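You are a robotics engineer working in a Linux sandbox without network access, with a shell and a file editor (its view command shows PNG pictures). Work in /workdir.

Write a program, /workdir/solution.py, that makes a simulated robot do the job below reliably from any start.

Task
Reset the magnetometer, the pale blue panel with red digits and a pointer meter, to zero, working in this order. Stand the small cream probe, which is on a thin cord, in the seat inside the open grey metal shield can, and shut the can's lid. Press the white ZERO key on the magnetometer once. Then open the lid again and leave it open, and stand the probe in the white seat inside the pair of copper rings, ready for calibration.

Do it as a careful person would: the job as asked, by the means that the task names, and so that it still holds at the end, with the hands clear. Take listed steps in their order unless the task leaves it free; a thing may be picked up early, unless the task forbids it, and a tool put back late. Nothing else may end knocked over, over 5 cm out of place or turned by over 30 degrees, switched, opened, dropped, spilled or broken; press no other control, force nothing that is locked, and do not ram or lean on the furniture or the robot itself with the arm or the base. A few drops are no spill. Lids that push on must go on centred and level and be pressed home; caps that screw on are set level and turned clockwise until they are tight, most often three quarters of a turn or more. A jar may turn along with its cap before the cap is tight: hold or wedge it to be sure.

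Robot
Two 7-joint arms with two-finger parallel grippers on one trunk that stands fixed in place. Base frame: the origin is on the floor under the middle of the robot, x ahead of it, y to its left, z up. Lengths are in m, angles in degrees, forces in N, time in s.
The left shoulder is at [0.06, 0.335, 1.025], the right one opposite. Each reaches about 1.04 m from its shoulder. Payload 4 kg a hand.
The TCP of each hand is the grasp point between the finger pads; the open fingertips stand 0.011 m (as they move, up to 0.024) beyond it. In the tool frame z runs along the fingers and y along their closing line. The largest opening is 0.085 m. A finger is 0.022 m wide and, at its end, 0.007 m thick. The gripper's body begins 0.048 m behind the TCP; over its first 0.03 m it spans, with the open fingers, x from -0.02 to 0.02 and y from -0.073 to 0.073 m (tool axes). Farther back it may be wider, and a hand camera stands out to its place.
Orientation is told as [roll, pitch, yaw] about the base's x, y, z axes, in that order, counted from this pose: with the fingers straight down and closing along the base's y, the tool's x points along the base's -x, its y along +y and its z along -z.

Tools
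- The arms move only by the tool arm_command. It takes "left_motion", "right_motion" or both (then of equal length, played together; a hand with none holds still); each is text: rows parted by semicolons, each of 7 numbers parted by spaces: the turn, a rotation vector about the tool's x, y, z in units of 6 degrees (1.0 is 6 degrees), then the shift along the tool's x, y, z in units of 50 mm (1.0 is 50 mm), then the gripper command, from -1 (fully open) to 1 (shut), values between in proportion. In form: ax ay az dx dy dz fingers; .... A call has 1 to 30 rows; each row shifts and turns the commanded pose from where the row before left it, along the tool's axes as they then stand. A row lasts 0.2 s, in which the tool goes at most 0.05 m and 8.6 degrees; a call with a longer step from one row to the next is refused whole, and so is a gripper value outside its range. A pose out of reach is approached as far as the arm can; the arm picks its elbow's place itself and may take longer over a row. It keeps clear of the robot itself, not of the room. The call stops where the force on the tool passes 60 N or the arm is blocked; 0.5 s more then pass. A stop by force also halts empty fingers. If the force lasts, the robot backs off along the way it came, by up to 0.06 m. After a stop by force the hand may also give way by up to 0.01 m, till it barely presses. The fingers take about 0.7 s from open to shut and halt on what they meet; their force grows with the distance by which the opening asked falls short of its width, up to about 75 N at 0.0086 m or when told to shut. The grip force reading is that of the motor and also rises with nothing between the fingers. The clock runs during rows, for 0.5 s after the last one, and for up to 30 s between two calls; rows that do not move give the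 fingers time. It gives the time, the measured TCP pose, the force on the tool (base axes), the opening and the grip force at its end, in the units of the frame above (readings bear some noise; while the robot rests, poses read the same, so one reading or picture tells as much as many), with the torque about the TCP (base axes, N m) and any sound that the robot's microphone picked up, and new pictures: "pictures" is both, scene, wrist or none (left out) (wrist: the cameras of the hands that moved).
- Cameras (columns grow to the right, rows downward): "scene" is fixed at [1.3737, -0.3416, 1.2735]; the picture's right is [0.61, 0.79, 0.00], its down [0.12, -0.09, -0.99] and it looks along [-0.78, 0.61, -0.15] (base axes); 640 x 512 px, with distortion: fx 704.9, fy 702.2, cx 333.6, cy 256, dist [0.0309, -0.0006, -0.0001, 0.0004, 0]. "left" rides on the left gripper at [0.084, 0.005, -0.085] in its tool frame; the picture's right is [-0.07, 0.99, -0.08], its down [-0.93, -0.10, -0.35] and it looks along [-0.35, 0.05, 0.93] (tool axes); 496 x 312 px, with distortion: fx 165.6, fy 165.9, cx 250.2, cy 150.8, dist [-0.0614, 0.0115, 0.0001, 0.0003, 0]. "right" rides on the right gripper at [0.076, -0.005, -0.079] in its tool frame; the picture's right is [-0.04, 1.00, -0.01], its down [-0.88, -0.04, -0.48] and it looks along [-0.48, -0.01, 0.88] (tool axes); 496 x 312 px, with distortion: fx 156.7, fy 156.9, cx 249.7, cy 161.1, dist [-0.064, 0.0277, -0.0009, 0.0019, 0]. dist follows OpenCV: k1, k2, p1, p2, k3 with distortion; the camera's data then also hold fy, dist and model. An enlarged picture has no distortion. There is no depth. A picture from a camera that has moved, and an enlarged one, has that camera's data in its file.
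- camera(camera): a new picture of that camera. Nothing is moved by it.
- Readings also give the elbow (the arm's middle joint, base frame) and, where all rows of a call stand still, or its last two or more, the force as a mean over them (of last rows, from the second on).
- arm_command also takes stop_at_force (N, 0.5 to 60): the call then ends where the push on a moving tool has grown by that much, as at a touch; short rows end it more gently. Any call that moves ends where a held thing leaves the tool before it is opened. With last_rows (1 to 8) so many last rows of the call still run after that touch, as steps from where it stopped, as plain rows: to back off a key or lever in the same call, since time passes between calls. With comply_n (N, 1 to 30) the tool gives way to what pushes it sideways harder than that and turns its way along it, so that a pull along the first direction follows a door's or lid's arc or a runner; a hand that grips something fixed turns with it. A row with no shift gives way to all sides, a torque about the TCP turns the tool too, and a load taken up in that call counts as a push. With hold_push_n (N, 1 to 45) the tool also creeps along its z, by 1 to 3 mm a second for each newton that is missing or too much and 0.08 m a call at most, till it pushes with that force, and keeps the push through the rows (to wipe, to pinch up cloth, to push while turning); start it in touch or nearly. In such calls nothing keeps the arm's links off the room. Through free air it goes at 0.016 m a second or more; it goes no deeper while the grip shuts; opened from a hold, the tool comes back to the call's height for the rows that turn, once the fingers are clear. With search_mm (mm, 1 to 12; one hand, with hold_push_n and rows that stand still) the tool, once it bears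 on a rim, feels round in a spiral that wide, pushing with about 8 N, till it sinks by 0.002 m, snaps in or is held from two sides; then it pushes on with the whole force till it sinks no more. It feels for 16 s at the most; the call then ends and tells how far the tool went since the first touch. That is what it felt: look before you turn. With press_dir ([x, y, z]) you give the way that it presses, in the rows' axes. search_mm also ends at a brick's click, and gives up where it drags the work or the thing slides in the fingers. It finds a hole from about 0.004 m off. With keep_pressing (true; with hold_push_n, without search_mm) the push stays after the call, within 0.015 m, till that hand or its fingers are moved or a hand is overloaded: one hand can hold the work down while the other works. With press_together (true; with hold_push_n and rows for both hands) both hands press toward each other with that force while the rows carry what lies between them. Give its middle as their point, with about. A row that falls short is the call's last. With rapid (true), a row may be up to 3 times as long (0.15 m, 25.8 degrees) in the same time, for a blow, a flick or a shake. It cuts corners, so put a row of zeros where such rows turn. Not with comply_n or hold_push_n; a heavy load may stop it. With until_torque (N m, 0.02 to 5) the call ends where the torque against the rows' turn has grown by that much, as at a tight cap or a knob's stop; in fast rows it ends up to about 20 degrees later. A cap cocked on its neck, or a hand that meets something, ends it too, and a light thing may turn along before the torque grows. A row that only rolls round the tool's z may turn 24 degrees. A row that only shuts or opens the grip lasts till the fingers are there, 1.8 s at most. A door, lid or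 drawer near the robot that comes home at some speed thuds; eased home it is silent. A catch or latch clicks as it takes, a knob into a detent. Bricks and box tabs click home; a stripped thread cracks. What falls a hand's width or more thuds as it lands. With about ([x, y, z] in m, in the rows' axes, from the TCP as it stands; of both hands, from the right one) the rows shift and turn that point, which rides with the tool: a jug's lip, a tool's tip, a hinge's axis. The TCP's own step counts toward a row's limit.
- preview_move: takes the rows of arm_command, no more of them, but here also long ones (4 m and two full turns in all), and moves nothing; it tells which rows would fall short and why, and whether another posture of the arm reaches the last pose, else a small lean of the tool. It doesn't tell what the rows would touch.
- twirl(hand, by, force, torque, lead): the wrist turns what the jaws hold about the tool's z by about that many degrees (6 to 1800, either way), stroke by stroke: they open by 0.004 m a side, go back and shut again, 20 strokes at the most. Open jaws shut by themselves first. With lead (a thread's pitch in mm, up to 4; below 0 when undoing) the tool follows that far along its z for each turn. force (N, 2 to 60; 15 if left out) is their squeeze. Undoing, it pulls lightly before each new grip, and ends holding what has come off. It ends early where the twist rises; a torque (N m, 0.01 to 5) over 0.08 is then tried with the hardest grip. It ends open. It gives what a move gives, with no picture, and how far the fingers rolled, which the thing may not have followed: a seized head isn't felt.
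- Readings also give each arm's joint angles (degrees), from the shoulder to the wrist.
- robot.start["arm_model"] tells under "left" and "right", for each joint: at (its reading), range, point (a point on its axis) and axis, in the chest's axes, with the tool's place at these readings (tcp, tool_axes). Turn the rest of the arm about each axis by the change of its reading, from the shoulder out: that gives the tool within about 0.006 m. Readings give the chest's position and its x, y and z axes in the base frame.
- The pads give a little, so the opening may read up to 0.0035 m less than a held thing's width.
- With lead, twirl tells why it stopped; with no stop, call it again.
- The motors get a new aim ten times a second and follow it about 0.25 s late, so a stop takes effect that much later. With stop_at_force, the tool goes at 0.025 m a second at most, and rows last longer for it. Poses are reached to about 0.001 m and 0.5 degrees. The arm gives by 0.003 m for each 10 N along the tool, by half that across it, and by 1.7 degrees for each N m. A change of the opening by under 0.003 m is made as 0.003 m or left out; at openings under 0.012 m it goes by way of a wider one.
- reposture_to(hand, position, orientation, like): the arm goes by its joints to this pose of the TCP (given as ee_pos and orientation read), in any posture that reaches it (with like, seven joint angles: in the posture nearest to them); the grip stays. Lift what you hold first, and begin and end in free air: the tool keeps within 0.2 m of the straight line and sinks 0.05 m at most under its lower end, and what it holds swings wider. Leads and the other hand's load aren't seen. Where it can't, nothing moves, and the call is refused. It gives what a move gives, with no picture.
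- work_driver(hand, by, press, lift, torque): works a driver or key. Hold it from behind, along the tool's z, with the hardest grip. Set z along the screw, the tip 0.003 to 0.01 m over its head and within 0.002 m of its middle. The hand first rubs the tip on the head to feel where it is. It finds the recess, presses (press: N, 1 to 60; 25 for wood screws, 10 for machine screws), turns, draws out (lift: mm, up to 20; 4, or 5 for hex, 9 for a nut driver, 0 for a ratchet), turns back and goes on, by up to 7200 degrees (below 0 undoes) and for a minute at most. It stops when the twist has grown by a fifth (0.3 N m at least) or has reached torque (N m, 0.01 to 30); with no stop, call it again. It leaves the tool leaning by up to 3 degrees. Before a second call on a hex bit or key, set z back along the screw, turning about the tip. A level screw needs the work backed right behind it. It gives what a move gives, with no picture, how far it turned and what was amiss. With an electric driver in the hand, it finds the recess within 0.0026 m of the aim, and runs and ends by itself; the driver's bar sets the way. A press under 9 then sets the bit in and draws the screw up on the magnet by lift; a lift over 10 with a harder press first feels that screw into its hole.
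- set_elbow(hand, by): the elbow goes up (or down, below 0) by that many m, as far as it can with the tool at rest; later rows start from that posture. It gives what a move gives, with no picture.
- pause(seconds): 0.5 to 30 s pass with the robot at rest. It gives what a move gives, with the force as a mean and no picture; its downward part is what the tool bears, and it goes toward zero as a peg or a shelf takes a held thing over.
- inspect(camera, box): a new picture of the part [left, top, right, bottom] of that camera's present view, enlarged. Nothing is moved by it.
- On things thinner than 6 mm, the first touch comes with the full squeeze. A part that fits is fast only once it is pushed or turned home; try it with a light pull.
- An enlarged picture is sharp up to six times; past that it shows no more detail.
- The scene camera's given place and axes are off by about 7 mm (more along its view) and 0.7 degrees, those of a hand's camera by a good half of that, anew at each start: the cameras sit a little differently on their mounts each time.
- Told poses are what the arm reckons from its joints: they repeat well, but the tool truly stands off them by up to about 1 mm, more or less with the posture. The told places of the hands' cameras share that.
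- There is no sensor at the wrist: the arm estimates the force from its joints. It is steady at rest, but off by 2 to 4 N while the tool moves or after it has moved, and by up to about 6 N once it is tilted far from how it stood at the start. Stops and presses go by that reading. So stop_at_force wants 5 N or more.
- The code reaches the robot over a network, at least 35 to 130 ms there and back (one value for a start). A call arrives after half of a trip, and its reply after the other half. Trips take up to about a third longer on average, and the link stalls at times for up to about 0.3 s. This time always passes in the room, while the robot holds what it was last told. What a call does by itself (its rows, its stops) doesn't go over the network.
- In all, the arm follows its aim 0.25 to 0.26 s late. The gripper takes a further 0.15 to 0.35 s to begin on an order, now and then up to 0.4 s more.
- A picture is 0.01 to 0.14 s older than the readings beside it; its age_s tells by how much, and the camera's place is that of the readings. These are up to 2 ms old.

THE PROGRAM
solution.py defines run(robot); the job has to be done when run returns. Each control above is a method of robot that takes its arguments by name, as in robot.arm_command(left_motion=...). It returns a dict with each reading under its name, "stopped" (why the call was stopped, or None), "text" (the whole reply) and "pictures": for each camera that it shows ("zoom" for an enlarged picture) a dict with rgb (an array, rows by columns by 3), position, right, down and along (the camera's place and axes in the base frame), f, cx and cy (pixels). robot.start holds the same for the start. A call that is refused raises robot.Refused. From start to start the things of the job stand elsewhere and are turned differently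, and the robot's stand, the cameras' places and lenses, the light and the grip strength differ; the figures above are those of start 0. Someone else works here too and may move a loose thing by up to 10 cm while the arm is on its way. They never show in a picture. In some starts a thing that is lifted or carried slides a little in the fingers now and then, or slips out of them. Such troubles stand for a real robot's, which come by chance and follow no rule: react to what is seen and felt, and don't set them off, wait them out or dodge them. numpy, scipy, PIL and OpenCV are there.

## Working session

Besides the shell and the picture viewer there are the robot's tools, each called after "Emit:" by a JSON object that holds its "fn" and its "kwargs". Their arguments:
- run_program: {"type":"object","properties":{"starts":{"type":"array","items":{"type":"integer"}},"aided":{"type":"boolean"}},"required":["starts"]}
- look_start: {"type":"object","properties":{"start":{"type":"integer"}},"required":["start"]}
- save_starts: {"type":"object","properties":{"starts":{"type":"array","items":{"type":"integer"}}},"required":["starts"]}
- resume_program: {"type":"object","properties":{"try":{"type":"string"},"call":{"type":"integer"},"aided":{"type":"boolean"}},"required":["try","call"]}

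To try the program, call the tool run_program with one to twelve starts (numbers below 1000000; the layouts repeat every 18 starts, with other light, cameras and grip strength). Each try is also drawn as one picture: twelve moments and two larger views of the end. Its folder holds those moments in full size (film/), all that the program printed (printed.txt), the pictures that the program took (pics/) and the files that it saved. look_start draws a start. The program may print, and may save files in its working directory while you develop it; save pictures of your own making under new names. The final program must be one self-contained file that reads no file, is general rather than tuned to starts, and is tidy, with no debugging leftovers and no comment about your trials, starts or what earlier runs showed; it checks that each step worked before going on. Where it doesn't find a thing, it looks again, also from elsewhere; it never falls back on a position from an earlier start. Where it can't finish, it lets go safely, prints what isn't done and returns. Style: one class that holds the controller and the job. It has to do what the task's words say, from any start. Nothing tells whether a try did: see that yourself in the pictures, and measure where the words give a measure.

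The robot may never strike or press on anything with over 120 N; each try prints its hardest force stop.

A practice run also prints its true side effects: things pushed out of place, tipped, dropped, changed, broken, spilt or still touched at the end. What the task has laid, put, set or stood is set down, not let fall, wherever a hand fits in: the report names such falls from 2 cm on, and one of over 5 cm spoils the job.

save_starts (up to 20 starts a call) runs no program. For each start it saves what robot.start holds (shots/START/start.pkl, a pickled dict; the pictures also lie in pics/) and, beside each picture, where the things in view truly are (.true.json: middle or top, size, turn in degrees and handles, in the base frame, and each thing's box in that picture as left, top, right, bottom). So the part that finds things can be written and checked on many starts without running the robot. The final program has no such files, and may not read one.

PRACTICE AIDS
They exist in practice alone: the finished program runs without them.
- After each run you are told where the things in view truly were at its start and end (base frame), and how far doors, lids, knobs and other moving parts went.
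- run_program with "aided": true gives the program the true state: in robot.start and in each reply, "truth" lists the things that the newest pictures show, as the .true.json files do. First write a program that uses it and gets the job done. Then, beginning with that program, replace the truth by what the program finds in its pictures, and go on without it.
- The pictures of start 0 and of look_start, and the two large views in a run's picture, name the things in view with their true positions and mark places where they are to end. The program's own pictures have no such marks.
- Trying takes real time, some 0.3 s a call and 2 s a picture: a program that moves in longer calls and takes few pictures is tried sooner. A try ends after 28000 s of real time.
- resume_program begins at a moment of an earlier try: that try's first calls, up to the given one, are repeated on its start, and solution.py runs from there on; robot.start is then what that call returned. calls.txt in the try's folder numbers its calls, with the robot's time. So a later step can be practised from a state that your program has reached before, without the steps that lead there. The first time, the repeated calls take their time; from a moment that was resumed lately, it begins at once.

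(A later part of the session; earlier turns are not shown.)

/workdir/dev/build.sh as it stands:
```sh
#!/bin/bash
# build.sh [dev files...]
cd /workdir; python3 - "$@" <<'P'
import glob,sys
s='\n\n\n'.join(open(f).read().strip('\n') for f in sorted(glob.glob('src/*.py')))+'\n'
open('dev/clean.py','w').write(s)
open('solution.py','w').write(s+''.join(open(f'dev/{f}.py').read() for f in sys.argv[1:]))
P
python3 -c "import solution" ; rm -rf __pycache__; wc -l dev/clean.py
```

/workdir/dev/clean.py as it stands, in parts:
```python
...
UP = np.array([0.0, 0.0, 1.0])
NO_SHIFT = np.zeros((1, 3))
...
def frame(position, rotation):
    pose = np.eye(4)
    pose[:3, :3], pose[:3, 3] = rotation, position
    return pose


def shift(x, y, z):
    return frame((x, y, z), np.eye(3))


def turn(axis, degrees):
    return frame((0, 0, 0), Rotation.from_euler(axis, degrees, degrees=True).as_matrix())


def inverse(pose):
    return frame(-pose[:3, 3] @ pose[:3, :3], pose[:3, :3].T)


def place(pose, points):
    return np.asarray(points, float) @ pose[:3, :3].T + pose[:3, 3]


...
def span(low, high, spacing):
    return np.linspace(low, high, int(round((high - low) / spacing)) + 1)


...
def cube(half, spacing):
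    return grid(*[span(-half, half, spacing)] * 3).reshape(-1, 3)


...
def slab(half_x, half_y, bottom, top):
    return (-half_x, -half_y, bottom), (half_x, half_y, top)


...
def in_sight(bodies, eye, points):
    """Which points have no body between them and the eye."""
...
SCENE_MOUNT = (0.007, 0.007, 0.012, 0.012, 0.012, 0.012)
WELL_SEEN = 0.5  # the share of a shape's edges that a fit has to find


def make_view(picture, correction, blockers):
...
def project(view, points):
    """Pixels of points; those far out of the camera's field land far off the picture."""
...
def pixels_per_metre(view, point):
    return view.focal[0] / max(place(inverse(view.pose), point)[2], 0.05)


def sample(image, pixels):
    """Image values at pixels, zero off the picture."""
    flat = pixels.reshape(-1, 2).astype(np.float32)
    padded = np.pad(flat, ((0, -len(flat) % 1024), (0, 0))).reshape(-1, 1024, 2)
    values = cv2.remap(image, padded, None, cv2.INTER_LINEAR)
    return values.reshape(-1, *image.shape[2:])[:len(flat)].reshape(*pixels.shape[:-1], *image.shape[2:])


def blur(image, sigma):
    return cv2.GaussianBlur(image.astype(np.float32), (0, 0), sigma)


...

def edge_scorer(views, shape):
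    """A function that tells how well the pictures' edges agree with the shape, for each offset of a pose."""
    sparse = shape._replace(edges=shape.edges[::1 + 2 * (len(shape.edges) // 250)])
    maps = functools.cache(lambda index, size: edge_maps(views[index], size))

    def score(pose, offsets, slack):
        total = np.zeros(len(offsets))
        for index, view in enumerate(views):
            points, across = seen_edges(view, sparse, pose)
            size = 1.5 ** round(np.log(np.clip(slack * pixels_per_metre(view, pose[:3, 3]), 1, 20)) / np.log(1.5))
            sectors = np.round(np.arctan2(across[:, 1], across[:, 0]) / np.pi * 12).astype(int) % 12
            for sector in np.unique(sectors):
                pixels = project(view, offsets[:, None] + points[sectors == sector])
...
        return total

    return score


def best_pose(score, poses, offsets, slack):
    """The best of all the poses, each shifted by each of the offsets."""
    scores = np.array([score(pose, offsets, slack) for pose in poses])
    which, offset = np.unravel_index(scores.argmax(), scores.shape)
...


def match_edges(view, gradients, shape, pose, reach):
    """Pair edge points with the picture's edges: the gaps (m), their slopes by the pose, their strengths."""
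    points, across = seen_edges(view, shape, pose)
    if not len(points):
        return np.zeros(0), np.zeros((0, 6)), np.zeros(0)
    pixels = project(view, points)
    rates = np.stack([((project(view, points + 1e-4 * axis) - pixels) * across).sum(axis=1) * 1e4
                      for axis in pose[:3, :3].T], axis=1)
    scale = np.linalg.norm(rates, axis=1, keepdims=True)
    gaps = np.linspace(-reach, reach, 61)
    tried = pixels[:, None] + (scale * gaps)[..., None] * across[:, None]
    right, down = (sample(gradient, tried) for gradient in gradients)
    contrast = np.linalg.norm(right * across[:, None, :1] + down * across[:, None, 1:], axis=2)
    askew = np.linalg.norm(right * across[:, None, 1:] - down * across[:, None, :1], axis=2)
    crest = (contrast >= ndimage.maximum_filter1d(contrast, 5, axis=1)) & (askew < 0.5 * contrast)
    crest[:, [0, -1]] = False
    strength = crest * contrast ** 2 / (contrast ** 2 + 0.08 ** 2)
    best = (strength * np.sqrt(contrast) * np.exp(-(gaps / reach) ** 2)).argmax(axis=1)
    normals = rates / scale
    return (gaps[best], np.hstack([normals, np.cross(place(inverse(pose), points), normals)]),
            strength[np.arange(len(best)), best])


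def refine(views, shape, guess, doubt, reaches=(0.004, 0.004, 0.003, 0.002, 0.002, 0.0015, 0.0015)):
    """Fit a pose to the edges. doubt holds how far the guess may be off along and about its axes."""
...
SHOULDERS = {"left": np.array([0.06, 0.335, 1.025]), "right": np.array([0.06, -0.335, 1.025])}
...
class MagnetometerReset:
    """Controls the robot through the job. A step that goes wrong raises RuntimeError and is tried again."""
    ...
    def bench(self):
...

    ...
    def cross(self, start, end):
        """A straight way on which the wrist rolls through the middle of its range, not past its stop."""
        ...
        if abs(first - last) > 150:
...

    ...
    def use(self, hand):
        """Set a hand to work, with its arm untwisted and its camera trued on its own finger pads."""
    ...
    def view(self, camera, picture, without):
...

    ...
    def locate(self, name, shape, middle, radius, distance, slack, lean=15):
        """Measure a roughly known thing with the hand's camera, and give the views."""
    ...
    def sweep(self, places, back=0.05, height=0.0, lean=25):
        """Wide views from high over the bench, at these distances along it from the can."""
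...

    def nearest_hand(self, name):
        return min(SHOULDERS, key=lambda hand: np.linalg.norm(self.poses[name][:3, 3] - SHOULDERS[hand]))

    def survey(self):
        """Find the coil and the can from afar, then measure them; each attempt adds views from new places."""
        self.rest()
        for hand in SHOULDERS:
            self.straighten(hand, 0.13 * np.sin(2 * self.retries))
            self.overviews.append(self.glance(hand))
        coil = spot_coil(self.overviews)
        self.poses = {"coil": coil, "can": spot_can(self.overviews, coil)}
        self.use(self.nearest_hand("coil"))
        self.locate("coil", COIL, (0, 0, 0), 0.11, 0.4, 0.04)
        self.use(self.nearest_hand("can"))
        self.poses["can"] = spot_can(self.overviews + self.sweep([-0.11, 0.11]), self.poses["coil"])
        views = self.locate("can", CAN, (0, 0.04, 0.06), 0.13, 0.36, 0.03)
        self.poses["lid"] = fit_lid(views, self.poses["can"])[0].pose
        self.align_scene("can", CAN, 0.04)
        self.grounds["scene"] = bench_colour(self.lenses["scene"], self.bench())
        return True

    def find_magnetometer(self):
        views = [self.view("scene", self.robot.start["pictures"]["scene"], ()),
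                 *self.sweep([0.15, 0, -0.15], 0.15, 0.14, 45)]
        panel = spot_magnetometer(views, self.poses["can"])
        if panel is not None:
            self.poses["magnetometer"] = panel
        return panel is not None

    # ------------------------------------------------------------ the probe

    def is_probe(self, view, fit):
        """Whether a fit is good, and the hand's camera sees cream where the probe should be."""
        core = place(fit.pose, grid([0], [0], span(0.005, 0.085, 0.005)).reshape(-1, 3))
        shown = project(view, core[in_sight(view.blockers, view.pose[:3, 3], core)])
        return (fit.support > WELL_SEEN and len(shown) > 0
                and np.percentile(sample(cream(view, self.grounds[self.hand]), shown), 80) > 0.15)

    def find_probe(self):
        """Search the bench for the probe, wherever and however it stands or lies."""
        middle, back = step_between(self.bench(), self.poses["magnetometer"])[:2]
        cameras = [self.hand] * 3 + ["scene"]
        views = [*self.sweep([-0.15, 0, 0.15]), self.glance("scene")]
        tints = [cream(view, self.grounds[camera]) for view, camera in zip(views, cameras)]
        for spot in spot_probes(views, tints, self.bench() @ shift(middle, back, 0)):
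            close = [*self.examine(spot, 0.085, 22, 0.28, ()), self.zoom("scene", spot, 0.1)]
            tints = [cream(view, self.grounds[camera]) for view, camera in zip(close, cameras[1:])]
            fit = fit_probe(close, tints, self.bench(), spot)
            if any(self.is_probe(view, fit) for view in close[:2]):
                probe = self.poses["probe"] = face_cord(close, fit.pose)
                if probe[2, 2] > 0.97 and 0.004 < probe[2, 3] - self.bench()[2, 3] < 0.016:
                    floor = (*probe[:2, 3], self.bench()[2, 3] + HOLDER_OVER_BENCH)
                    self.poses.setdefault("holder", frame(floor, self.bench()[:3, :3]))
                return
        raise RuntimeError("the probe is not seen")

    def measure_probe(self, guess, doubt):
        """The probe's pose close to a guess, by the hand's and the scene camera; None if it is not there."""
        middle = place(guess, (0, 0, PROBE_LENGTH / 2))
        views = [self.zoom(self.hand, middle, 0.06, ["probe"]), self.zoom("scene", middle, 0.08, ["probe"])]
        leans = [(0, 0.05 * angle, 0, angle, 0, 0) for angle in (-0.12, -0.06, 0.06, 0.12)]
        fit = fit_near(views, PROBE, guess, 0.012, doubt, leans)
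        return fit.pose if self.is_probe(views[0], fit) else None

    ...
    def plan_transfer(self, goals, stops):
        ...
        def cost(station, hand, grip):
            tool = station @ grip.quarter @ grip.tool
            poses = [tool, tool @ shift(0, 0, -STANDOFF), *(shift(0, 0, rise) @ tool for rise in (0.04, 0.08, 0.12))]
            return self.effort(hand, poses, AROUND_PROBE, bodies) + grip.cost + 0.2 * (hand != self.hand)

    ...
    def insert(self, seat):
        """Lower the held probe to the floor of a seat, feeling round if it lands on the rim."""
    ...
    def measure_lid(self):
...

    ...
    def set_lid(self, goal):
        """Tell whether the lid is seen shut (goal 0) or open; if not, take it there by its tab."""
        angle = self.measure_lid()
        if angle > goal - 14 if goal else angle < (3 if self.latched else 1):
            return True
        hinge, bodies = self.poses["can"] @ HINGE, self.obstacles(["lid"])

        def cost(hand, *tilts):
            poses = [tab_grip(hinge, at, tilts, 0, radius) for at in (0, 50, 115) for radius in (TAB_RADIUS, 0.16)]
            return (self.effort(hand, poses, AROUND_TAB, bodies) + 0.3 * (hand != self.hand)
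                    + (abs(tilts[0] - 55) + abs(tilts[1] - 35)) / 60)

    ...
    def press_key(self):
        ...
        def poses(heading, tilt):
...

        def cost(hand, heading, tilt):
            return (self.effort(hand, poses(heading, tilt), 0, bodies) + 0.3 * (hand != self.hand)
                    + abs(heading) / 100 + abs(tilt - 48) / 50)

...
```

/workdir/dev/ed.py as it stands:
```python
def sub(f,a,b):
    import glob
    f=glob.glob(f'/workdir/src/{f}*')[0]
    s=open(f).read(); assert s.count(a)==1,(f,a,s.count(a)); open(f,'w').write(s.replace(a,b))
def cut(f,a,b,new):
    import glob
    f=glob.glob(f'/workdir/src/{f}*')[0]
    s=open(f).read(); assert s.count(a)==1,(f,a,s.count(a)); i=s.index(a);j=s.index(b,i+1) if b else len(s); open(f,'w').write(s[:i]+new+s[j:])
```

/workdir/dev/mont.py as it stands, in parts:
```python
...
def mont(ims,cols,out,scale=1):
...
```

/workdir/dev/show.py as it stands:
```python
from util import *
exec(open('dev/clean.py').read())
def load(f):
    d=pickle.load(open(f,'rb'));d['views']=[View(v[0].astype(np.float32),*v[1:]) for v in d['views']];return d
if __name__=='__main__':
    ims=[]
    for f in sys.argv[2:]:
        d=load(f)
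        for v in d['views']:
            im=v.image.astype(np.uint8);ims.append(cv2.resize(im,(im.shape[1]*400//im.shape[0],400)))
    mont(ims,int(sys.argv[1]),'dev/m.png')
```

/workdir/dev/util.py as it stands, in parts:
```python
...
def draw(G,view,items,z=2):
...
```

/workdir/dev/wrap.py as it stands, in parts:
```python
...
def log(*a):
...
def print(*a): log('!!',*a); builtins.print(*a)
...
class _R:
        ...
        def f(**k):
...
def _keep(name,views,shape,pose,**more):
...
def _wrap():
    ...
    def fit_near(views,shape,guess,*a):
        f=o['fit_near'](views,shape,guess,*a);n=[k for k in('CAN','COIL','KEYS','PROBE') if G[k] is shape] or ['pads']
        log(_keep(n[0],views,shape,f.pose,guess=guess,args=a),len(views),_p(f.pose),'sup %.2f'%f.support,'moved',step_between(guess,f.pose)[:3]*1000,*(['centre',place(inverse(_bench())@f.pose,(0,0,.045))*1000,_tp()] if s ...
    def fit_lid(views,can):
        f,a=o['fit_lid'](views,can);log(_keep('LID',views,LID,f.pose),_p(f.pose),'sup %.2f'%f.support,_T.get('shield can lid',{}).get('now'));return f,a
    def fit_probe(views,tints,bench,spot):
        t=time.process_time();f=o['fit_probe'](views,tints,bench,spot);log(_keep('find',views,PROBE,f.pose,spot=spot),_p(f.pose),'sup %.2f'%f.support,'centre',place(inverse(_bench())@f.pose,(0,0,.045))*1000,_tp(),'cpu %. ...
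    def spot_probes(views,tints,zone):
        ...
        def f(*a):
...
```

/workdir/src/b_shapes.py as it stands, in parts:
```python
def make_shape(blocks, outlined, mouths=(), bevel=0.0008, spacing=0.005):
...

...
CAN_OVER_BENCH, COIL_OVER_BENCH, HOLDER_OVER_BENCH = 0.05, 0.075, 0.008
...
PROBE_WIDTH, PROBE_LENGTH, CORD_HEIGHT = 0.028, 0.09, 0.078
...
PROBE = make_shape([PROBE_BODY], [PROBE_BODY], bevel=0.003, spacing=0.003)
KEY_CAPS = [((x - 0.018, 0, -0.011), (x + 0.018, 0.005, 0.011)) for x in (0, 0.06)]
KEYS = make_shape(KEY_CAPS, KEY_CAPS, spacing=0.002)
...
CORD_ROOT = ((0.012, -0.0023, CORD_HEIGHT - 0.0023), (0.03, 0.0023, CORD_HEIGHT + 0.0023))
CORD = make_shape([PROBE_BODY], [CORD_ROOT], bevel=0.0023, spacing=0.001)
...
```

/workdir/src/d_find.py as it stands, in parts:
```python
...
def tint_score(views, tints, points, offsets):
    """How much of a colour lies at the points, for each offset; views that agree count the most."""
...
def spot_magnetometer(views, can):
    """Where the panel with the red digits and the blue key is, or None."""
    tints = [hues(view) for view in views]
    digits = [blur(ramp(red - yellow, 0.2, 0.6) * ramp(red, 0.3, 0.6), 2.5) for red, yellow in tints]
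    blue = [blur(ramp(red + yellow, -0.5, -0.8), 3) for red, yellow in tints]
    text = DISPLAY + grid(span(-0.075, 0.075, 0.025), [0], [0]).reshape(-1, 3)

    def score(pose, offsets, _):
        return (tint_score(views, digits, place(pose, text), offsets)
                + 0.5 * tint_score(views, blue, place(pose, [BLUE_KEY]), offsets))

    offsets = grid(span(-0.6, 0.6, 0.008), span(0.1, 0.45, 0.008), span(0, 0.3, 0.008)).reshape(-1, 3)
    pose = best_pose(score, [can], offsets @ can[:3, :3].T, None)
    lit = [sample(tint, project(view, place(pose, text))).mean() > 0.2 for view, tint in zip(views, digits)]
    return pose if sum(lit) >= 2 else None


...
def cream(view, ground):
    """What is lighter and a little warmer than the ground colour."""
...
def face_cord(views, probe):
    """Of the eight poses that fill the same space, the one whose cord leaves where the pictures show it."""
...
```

View /workdir/dev/m.png

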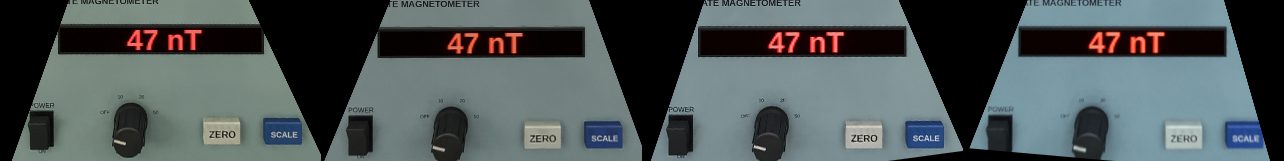

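```bash
cd /workdir && python3 - <<'E'
import sys;sys.path.insert(0,'dev')
from ed import *
sub('b','''BLUE_KEY, DISPLAY = (0.06, 0, 0), (-0.063, 0.005, 0.087)
''','''BLUE_KEY, DISPLAY = (0.06, 0, 0), (-0.06, 0.005, 0.0885)
DISPLAY_GLASS = np.add(slab(0.104, 0.0005, -0.0155, 0.0155), DISPLAY)
WINDOW = make_shape([DISPLAY_GLASS], [DISPLAY_GLASS])
''')
sub('c','''    normals = rates / scale
    return (gaps[best], np.hstack([normals, np.cross(place(inverse(pose), points), normals)]),
            strength[np.arange(len(best)), best])
''','''    normals, usable = rates / scale, sample(view.image, tried).min(axis=(1, 2)) < GLARE
    return (gaps[best][usable], np.hstack([normals, np.cross(place(inverse(pose), points), normals)])[usable],
            strength[np.arange(len(best)), best][usable])
''')
sub('c','''WELL_SEEN = 0.5  # the share of a shape's edges that a fit has to find
''','''WELL_SEEN = 0.5  # the share of a shape's edges that a fit has to find
GLARE = 235  # brighter than this in all colours, a picture shows nothing
''')
cut('f','    def nearest_hand','    def survey','''    def reluctance(self, hand):
        """The cost of choosing a hand: a little if it is resting, much if its camera is dazzled."""
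        glare = (self.lenses[hand].image.min(axis=2) > GLARE).mean()
        return 0.25 * (hand != self.hand) + 3 * min(glare, 0.3)

    def attend(self, name):
        """Set the hand to work that is best placed to look at a thing."""
        spot = self.poses[name][:3, 3]
        self.use(min(SHOULDERS, key=lambda hand: 2.5 * np.linalg.norm(spot - SHOULDERS[hand]) + self.reluctance(hand)))

''')
sub('f','self.use(self.nearest_hand("coil"))','self.attend("coil")')
sub('f','self.use(self.nearest_hand("can"))','self.attend("can")')
cut('f','    def find_magnetometer','    # ------------------------------------------------------------ the probe','''    def find_magnetometer(self):
        self.poses.pop("magnetometer", None)
        views = [self.view("scene", self.robot.start["pictures"]["scene"], ()),
                 *self.sweep([0.15, 0, -0.15], 0.15, 0.14, 45)]
        self.poses["magnetometer"] = spot_magnetometer(views, self.poses["can"])
        self.locate("magnetometer", WINDOW, DISPLAY, 0.12, 0.4, 0.04, lean=50)
        return True

''')
sub('d','''    """Where the panel with the red digits and the blue key is, or None."""''','''    """Where the panel with the red digits and the blue key is."""''')
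sub('d','''    return pose if sum(lit) >= 2 else None
''','''    if sum(lit) < 2:
        raise RuntimeError("the red digits are not seen")
    return pose
''')
sub('f','return fit.pose if self.is_probe(views[0], fit) else None','return fit.pose if fit.support > WELL_SEEN else None')
sub('f','grip.cost + 0.2 * (hand != self.hand)','grip.cost + self.reluctance(hand)')
sub('f','AROUND_TAB, bodies) + 0.3 * (hand != self.hand)','AROUND_TAB, bodies) + self.reluctance(hand)')
sub('f','0, bodies) + 0.3 * (hand != self.hand)','0, bodies) + self.reluctance(hand)')
sub('f','''        angle = self.measure_lid()
        if angle > goal''','''        self.attend("can")
        angle = self.measure_lid()
        if angle > goal''')
sub('f','''        middle, back = step_between''','''        self.attend("can")
        middle, back = step_between''')
E
sed -i "s/for k in('CAN','COIL','KEYS','PROBE')/for k in('CAN','COIL','KEYS','PROBE','WINDOW')/" dev/wrap.py; dev/build.sh wrap
cat > dev/t_find.py <<'E'
from show import *
from multiprocessing import Pool
def one(f):
    d=load(f);B=inverse(d['bench']);t=d['truth']['fluxgate probe'];c=place(B,t['centre']);V=d['views'];g=d['grounds']
    tints=[cream(v,g[k]) for v,k in zip(V,[d['hand']]*2+['scene'])];t0=time.process_time()
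    r=fit_probe(V,tints,d['poses']['can']@shift(0,0,-.05),d['spot']);p=face_cord(V,r.pose)
    J=MagnetometerReset.__new__(MagnetometerReset);J.grounds=g;J.hand=d['hand'];J.poses=d['poses']
    ok=J.is_probe(V,tints,r) if 'tints' in J.is_probe.__code__.co_varnames else any(J.is_probe(v,r) for v in V[:2])
    e=(place(B@p,(0,0,.045))-c)*1000;far=np.linalg.norm(place(B,d['spot'])-c)*1000
    good=np.abs(e).max()<4.5
    return ('ok ' if good and ok else 'rej' if far>60 and not ok else 'BAD'),'%s true %s t%s spot off %.0f err %s sup %.2f %s up %.2f cord %s %.0fs'%(f[5:-9],(c*1000).round(),t['tilt'],far,e.round(),r.support,ok,p[2,2],(B@p)[:3,0].round(1),time.process_time()-t0)
if __name__=='__main__':
    cv2.setNumThreads(1)
    with Pool(2) as P:
        for a,b in P.map(one,sorted(sum((glob.glob(d+'/*_find.pkl') if os.path.isdir(d) else [d] for d in sys.argv[1:]),[]))): print(a,b)
E
OMP_NUM_THREADS=1 python3 dev/t_find.py runs/016_* runs/015_* | sed 's/\. */ /g; s/  */ /g' > /tmp/o; grep -c ^ok /tmp/o; grep -v "^ok.*up 1 00 cord \[ *1 " /tmp/o
```

```text
1209 dev/clean.py
25
ok 015_start6/042 true [210 80 3 ] t0 spot off 40 err [ 1 2 -0 ] sup 0 72 True up 1 00 cord [-1 0 -0 ] 9s
rej 015_start9/052 true [210 80 3 ] t0 spot off 513 err [-541 138 35 ] sup 0 98 False up -0 00 cord [ 0 -0 7 -0 7] 6s
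ok 016_start38/042 true [210 80 3 ] t0 spot off 43 err [3 1 1 ] sup 0 57 True up 0 99 cord [1 0 0 1] 9s
BAD 016_start38/158 true [ 0 -0 45 ] t0 spot off 47 err [ 1 -1 21 ] sup 0 63 True up -1 00 cord [-0 1 -0 ] 8s
BAD 016_start38/233 true [-258 -31 70 ] t0 spot off 221 err [-64 225 17 ] sup 0 67 True up 0 00 cord [ 0 -0 6 0 8] 7s
BAD 016_start38/247 true [-258 -31 70 ] t0 spot off 39 err [-1 -5 21 ] sup 0 40 False up 0 99 cord [1 0 0 1] 9s
rej 016_start38/252 true [-258 -31 70 ] t0 spot off 291 err [-205 238 -14 ] sup 0 46 False up 0 66 cord [-0 5 -0 7 0 4] 7s
rej 016_start38/257 true [-258 -31 70 ] t0 spot off 237 err [-170 243 0 ] sup 0 93 False up 0 09 cord [ 0 -0 8 -0 7] 8s
BAD 016_start38/271 true [-258 -31 70 ] t0 spot off 39 err [-7 1 -0 ] sup 0 58 True up 0 98 cord [ 1 -0 -0 2] 8s
ok 016_start38/383 true [181 -68 -5 ] t0 spot off 41 err [ 0 -2 1 ] sup 0 77 True up 1 00 cord [ 0 1 -0 ] 9s
ok 016_start38/498 true [180 -64 -5 ] t0 spot off 49 err [ 1 -2 0 ] sup 0 84 True up 1 00 cord [-1 0 -0 ] 9s
ok 016_start38/524 true [180 -64 -5 ] t0 spot off 42 err [ 0 -2 -0 ] sup 0 85 True up 1 00 cord [-1 0 -0 ] 10s
ok 016_start42/042 true [210 80 3 ] t0 spot off 43 err [ 2 -1 4 ] sup 0 68 True up 0 99 cord [ 1 -0 0 ] 10s
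BAD 016_start46/042 true [211 81 3 ] t0 spot off 42 err [ 1 -1 24 ] sup 0 63 True up -1 00 cord [1 0 0 ] 9s
ok 016_start48/251 true [182 -84 -5 ] t0 spot off 26 err [-0 -1 0 ] sup 0 81 True up 1 00 cord [ 0 9 -0 5 0 ] 10s
BAD 016_start52/183 true [ 1 1 45 ] t0 spot off 48 err [ 6 -0 4 ] sup 0 61 True up 0 99 cord [ 1 -0 0 1] 10s
rej 016_start52/462 true [-258 -31 70 ] t0 spot off 214 err [-74 244 4 ] sup 0 54 False up 0 70 cord [ 0 7 -0 2 0 6] 7s
rej 016_start52/467 true [-258 -31 70 ] t0 spot off 276 err [-208 243 28 ] sup 0 28 False up 0 98 cord [ 1 0 1 -0 ] 7s
```

```bash
cd /workdir && cat > dev/show2.py <<'E'
from show import *
ims=[]
for f in sys.argv[1:]:
    d=load('runs/'+f+'_find.pkl');c=np.array(d['truth']['fluxgate probe']['centre'])
    for v in d['views']:
        im=draw(globals(),v,[(PROBE,d['pose'])] if os.environ.get('O') else [],1);u=project(v,c);k=pixels_per_metre(v,c)*.07
        M=np.array([[125/k,0,125-u[0]*125/k],[0,125/k,125-u[1]*125/k]]);ims.append(cv2.warpAffine(im,M,(250,250)))
mont(ims,6,'dev/m.png')
E
python3 dev/show2.py 015_start6/042 016_start46/042 016_start38/042 016_start42/042 016_start38/158 016_start38/271
```

```text
(no output)
```

View /workdir/dev/m.png

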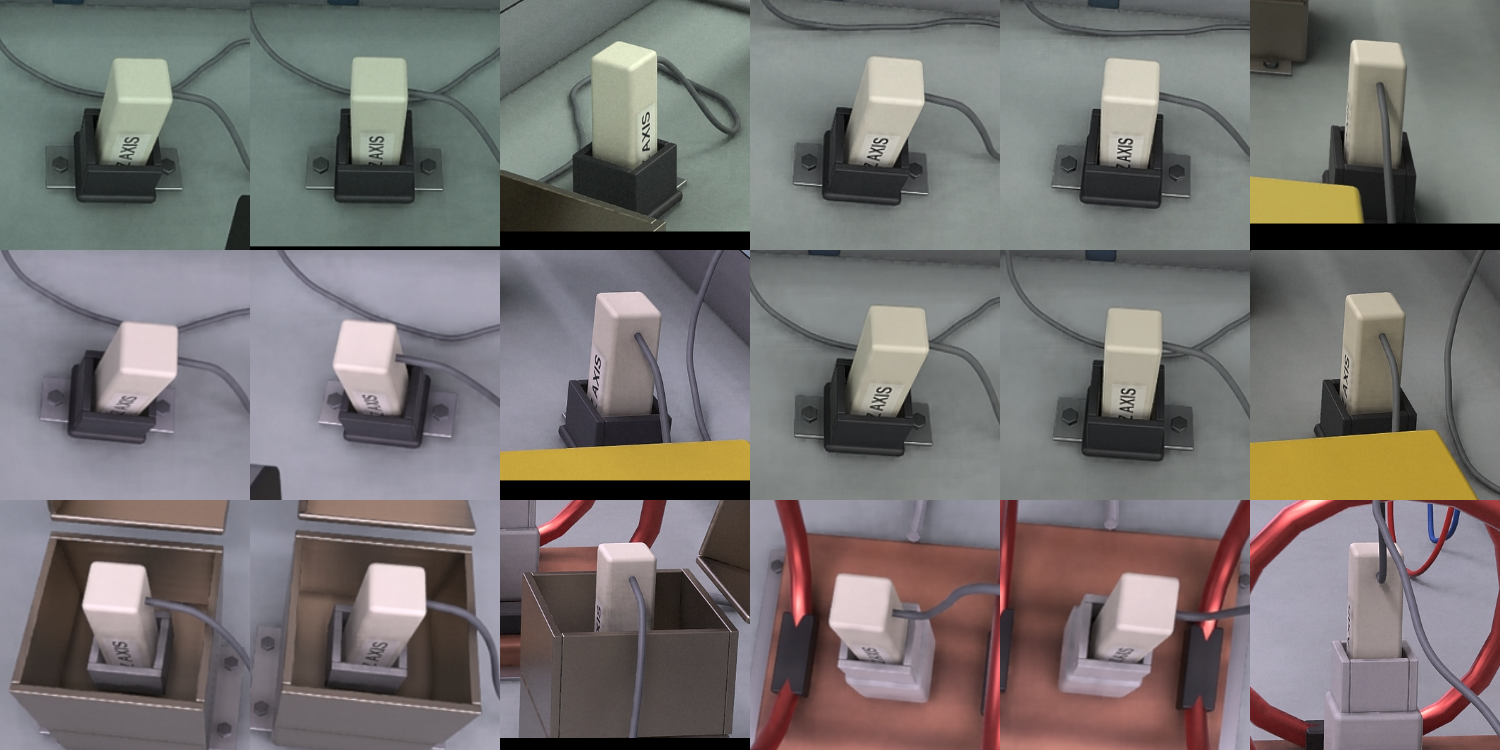

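```bash
cd /workdir && python3 - <<'E'
import sys;sys.path.insert(0,'dev')
from ed import *
sub('b','''KEY_CAPS = [''','''STANDING_PROBE = PROBE._replace(edges=PROBE.edges[PROBE.edges[:, 0, 2] > 0.038])  # a seat may hide the rest
KEY_CAPS = [''')
sub('c','def edge_scorer(views, shape):','def edge_scorer(views, shape, chance=0.0):')
sub('c','''                total += sample(maps(index, size)[sector], pixels).sum(axis=1) / max(len(points), len(sparse.edges) / 6)
''','''                found = sample(maps(index, size)[sector], pixels) - chance
                total += found.sum(axis=1) / max(len(points), len(sparse.edges) / 6)
''')
cut('d','def fit_probe','def fit_lid','''def fit_probe(views, tints, bench, spot, standing):
    """The pose round a cream spot of a probe that stands, or else of one that leans or lies."""
    shape = STANDING_PROBE if standing else PROBE
    edges = edge_scorer(views, shape)
    tints = [blur(tint, 0.004 * pixels_per_metre(view, spot)) for view, tint in zip(views, tints)]
    core = np.outer(span(shape.edges[:, 0, 2].min() + 0.01, PROBE_LENGTH - 0.01, 0.01), UP)
    foot = shift(*-core.mean(axis=0))

    def colour(pose, offsets, _):
        height = place(pose, PROBE.edges[:, 0])[:, 2].min() + offsets[:, 2] - bench[2, 3]
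        return 0.25 * tint_score(views, tints, place(pose, core), offsets) - np.maximum(2 * height, -50 * height - 0.2)

    def score(pose, offsets, slack):
        return colour(pose, offsets, slack) + edges(pose, offsets, slack)

    def settle(pose):
        for stride, angle in ((0.003, 8), (0.0015, 4)):
            turned = [pose @ inverse(foot) @ turn("xyz", angles) @ foot for angles in cube(angle, angle)]
            pose = best_pose(score, turned, cube(2 * stride, stride), stride)
            pose = best_pose(score, [pose], np.outer(span(-10, 10, 1) * stride, pose[:3, 2]), stride)
        return refine(views, shape, pose, (0.01, 0.01, 0.01, 0.1, 0.1, 0.1))

    rough = []
    for lean, headings in [(0, 5)] if standing else [(22, 8), (45, 12), (68, 16), (90, 24)]:
        for heading in np.arange(headings) * 360 / headings:
            pose = frame(spot, bench[:3, :3]) @ turn("zyz", (-heading, lean, heading)) @ foot
            pose = best_pose(colour, [pose], cube(0.04, 0.005), None) @ turn("z", heading)
            rough.append(best_pose(score, [pose @ turn("z", roll) for roll in (0, 22, -22, 45)],
                                   cube(0.016, 0.004), 0.004))
    rough.sort(key=lambda pose: -score(pose, NO_SHIFT, 0.004)[0])
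    return max(map(settle, rough[:8]), key=lambda fit: score(fit.pose, NO_SHIFT, 0.0015)[0])


def is_probe(views, tints, fit):
    """Whether a fit is good, and two views show cream where the probe should be."""
    core = place(fit.pose, np.outer(span(0.005, PROBE_LENGTH - 0.005, 0.005), UP))
    creamy = [(in_sight(view.blockers, view.pose[:3, 3], core) & (sample(tint, project(view, core)) > 0.1)).mean()
              for view, tint in zip(views, tints)]
    return fit.support > 0.65 and sorted(creamy)[-2] > 0.25


def face_cord(views, probe):
    """Of the eight poses that fill the same space, the one whose cord leaves where the pictures show it."""
    edges, root = edge_scorer(views, CORD, 0.35), shift(PROBE_WIDTH / 2, 0, CORD_HEIGHT)
    bends = [root @ turn("yz", angles) @ inverse(root) for angles in itertools.product((-20, 0, 20), repeat=2)]
    poses = [probe @ end @ turn("z", quarter) for quarter in (0, 90, 180, 270)
             for end in (np.eye(4), shift(0, 0, PROBE_LENGTH) @ turn("x", 180))]
    return max(poses, key=lambda pose: max(edges(pose @ bend, cube(0.002, 0.001), 0.001).max() for bend in bends))


''')
cut('f','    def is_probe','    def find_probe','')
cut('f','''            fit = fit_probe(close''','''        raise RuntimeError("the probe is not seen")''','''            for standing in (True, False):
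                fit = fit_probe(close, tints, self.bench(), spot, standing)
                if is_probe(close, tints, fit):
                    return self.note_probe(face_cord(close, fit.pose))
''')
sub('f','''    def measure_probe''','''    def note_probe(self, probe):
        """Keep the probe's pose; if it stands a little above the bench, it does so in its holder."""
        self.poses["probe"] = probe
        if probe[2, 2] > 0.97 and 0.004 < probe[2, 3] - self.bench()[2, 3] < 0.016:
            floor = (*probe[:2, 3], self.bench()[2, 3] + HOLDER_OVER_BENCH)
            self.poses.setdefault("holder", frame(floor, self.bench()[:3, :3]))

    def measure_probe''')
s=open('dev/wrap.py').read().replace('def fit_probe(views,tints,bench,spot):','def fit_probe(views,tints,bench,spot,st):').replace("(views,tints,bench,spot);log(_keep('find'","(views,tints,bench,spot,st);log(_keep('find'");open('dev/wrap.py','w').write(s)
E
dev/build.sh wrap
cat > dev/t_find.py <<'E'
from show import *
from multiprocessing import Pool
def one(f):
    d=load(f);B=inverse(d['bench']);t=d['truth']['fluxgate probe'];c=place(B,t['centre']);V=d['views'];g=d['grounds']
    tints=[cream(v,g[k]) for v,k in zip(V,[d['hand']]*2+['scene'])];t0=time.process_time();sups=[]
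    for st in (True,False):
        r=fit_probe(V,tints,d['poses']['can']@shift(0,0,-.05),d['spot'],st);ok=is_probe(V,tints,r);sups.append('%.2f'%r.support)
        if ok: break
    sc=[];mx=max
    def spy(x,*a,key=None):
        if key is None: return mx(x,*a)
        sc.extend(sorted(map(key,x))[::-1]);return mx(x,key=key)
    face_cord.__globals__['max']=spy;p=face_cord(V,r.pose);del face_cord.__globals__['max']
    e=(place(B@p,(0,0,.045))-c)*1000;far=np.linalg.norm(place(B,d['spot'])-c)*1000;I=lambda a:','.join('%d'%round(x) for x in a)
    return ('ok ' if np.abs(e).max()<4.5 and ok else 'rej' if far>60 and not ok else 'BAD'),'%s at %s t%s/%.0f err %s sup %s %s cord %s (%.1f %.1f) %.0fs'%(f[6:8]+f[14:-9],I(c*1000),t['tilt'],np.degrees(np.arccos(p[2,2])),I(e),'/'.join(sups),'Y' if ok else 'n',I((B@p)[:3,0]),sc[0],sc[1],time.process_time()-t0)
if __name__=='__main__':
    cv2.setNumThreads(1)
    with Pool(2) as P:
        for a,b in P.map(one,sorted(sum((glob.glob(d+'/*_find.pkl') if os.path.isdir(d) else [d] for d in sys.argv[1:]),[]))): print(a,b)
E
OMP_NUM_THREADS=1 python3 dev/t_find.py runs/016_* runs/015_*
```

```text
1219 dev/clean.py
ok  1517/042 at 211,80,3 t0/1 err 2,-2,1 sup 0.89 Y cord 1,0,0 (0.5 0.0) 2s
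ok  156/042 at 210,80,3 t0/1 err 1,1,-1 sup 0.95 Y cord 1,0,0 (0.2 0.0) 2s
ok  156/158 at 181,-90,-5 t0/0 err 1,0,0 sup 0.82 Y cord 1,0,0 (0.8 0.0) 2s
ok  159/047 at 210,80,3 t0/2 err -1,1,-1 sup 0.65 Y cord 1,0,0 (0.6 0.2) 2s
rej 159/052 at 210,80,3 t0/74 err -548,141,32 sup 0.06/0.98 n cord 0,1,-1 (0.0 0.0) 8s
ok  159/057 at 210,80,3 t0/1 err -2,0,0 sup 0.74 Y cord 1,0,0 (0.5 0.2) 2s
ok  1637/042 at 210,80,3 t0/0 err -1,0,0 sup 0.85 Y cord 1,0,0 (0.4 -0.2) 2s
ok  1638/042 at 210,80,3 t0/0 err 1,-2,0 sup 0.92 Y cord 1,0,0 (0.8 0.0) 2s
ok  1638/158 at 0,0,45 t0/0 err 1,-1,0 sup 0.89 Y cord 1,0,0 (0.9 0.0) 2s
ok  1638/172 at 0,0,45 t0/1 err 1,-2,0 sup 0.89 Y cord 1,0,0 (0.6 0.2) 2s
ok  1638/196 at 0,0,45 t0/1 err 2,-2,1 sup 0.91 Y cord 1,0,0 (0.7 0.4) 2s
BAD 1638/233 at -258,-31,70 t0/90 err -83,225,17 sup 0.64/0.70 Y cord 0,1,-1 (0.0 0.0) 9s
ok  1638/247 at -258,-31,70 t0/1 err 1,-1,0 sup 0.81 Y cord 1,0,0 (0.4 0.0) 2s
rej 1638/252 at -258,-31,70 t0/42 err -198,247,-12 sup 0.00/0.83 n cord -1,0,1 (0.0 0.0) 7s
rej 1638/257 at -258,-31,70 t0/53 err -185,241,-3 sup 0.26/0.86 n cord 1,0,-1 (0.0 0.0) 9s
ok  1638/271 at -258,-31,70 t0/1 err 1,-1,0 sup 0.84 Y cord 1,0,0 (0.4 0.0) 2s
ok  1638/383 at 181,-68,-5 t0/0 err 0,-2,1 sup 0.84 Y cord 0,1,0 (0.8 -0.1) 2s
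ok  1638/498 at 180,-64,-5 t0/0 err 1,-2,1 sup 0.79 Y cord -1,0,0 (0.5 -0.0) 2s
ok  1638/524 at 180,-64,-5 t0/0 err 1,-2,1 sup 0.89 Y cord -1,0,0 (0.5 0.0) 2s
ok  1641/047 at 210,79,3 t0/0 err -1,-1,0 sup 0.91 Y cord 1,0,0 (0.6 -0.2) 2s
ok  1642/042 at 210,80,3 t0/0 err 2,-3,2 sup 0.94 Y cord 1,0,0 (0.3 0.2) 2s
ok  1646/042 at 211,81,3 t0/1 err 1,-1,0 sup 0.94 Y cord 1,0,0 (0.9 -0.1) 2s
ok  1646/056 at 211,81,3 t0/0 err 1,-1,0 sup 0.86 Y cord 1,0,0 (0.8 -0.1) 2s
ok  1647/047 at 210,80,3 t0/0 err -1,0,0 sup 0.75 Y cord 1,0,0 (0.4 -0.1) 2s
ok  1648/042 at 210,81,3 t0/0 err 0,-4,1 sup 0.85 Y cord 1,0,0 (0.5 -0.2) 2s
ok  1648/251 at 182,-84,-5 t0/1 err 0,-1,0 sup 0.85 Y cord 1,0,0 (0.7 0.2) 2s
ok  1652/042 at 210,80,3 t0/1 err -2,2,1 sup 0.89 Y cord 1,0,0 (0.8 -0.1) 2s
ok  1652/159 at 1,1,45 t0/1 err -1,1,1 sup 0.87 Y cord 1,0,0 (0.6 0.0) 2s
BAD 1652/183 at 1,1,45 t0/10 err 7,0,4 sup 0.76 Y cord 1,0,0 (0.7 0.0) 2s
ok  1652/289 at 173,-70,-5 t0/1 err 0,3,0 sup 0.90 Y cord 1,0,0 (0.9 -0.1) 2s
ok  1652/313 at 173,-70,-5 t0/1 err -1,2,-1 sup 0.84 Y cord 1,0,0 (0.9 -0.2) 2s
ok  1652/422 at 181,-76,-5 t0/2 err 1,3,1 sup 0.90 Y cord 1,0,0 (0.8 0.0) 2s
rej 1652/462 at -258,-31,70 t0/85 err -90,238,25 sup 0.00/0.53 n cord 0,-1,1 (0.2 0.0) 8s
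rej 1652/467 at -258,-31,70 t0/72 err -213,262,-19 sup 0.00/0.39 n cord -1,0,1 (0.0 0.0) 8s
ok  1652/472 at -258,-31,70 t0/1 err -2,0,0 sup 0.80 Y cord 1,0,0 (0.4 0.3) 2s
ok  1653/048 at 211,80,3 t0/1 err 0,0,-3 sup 0.89 Y cord 1,0,0 (0.7 0.0) 2s
```

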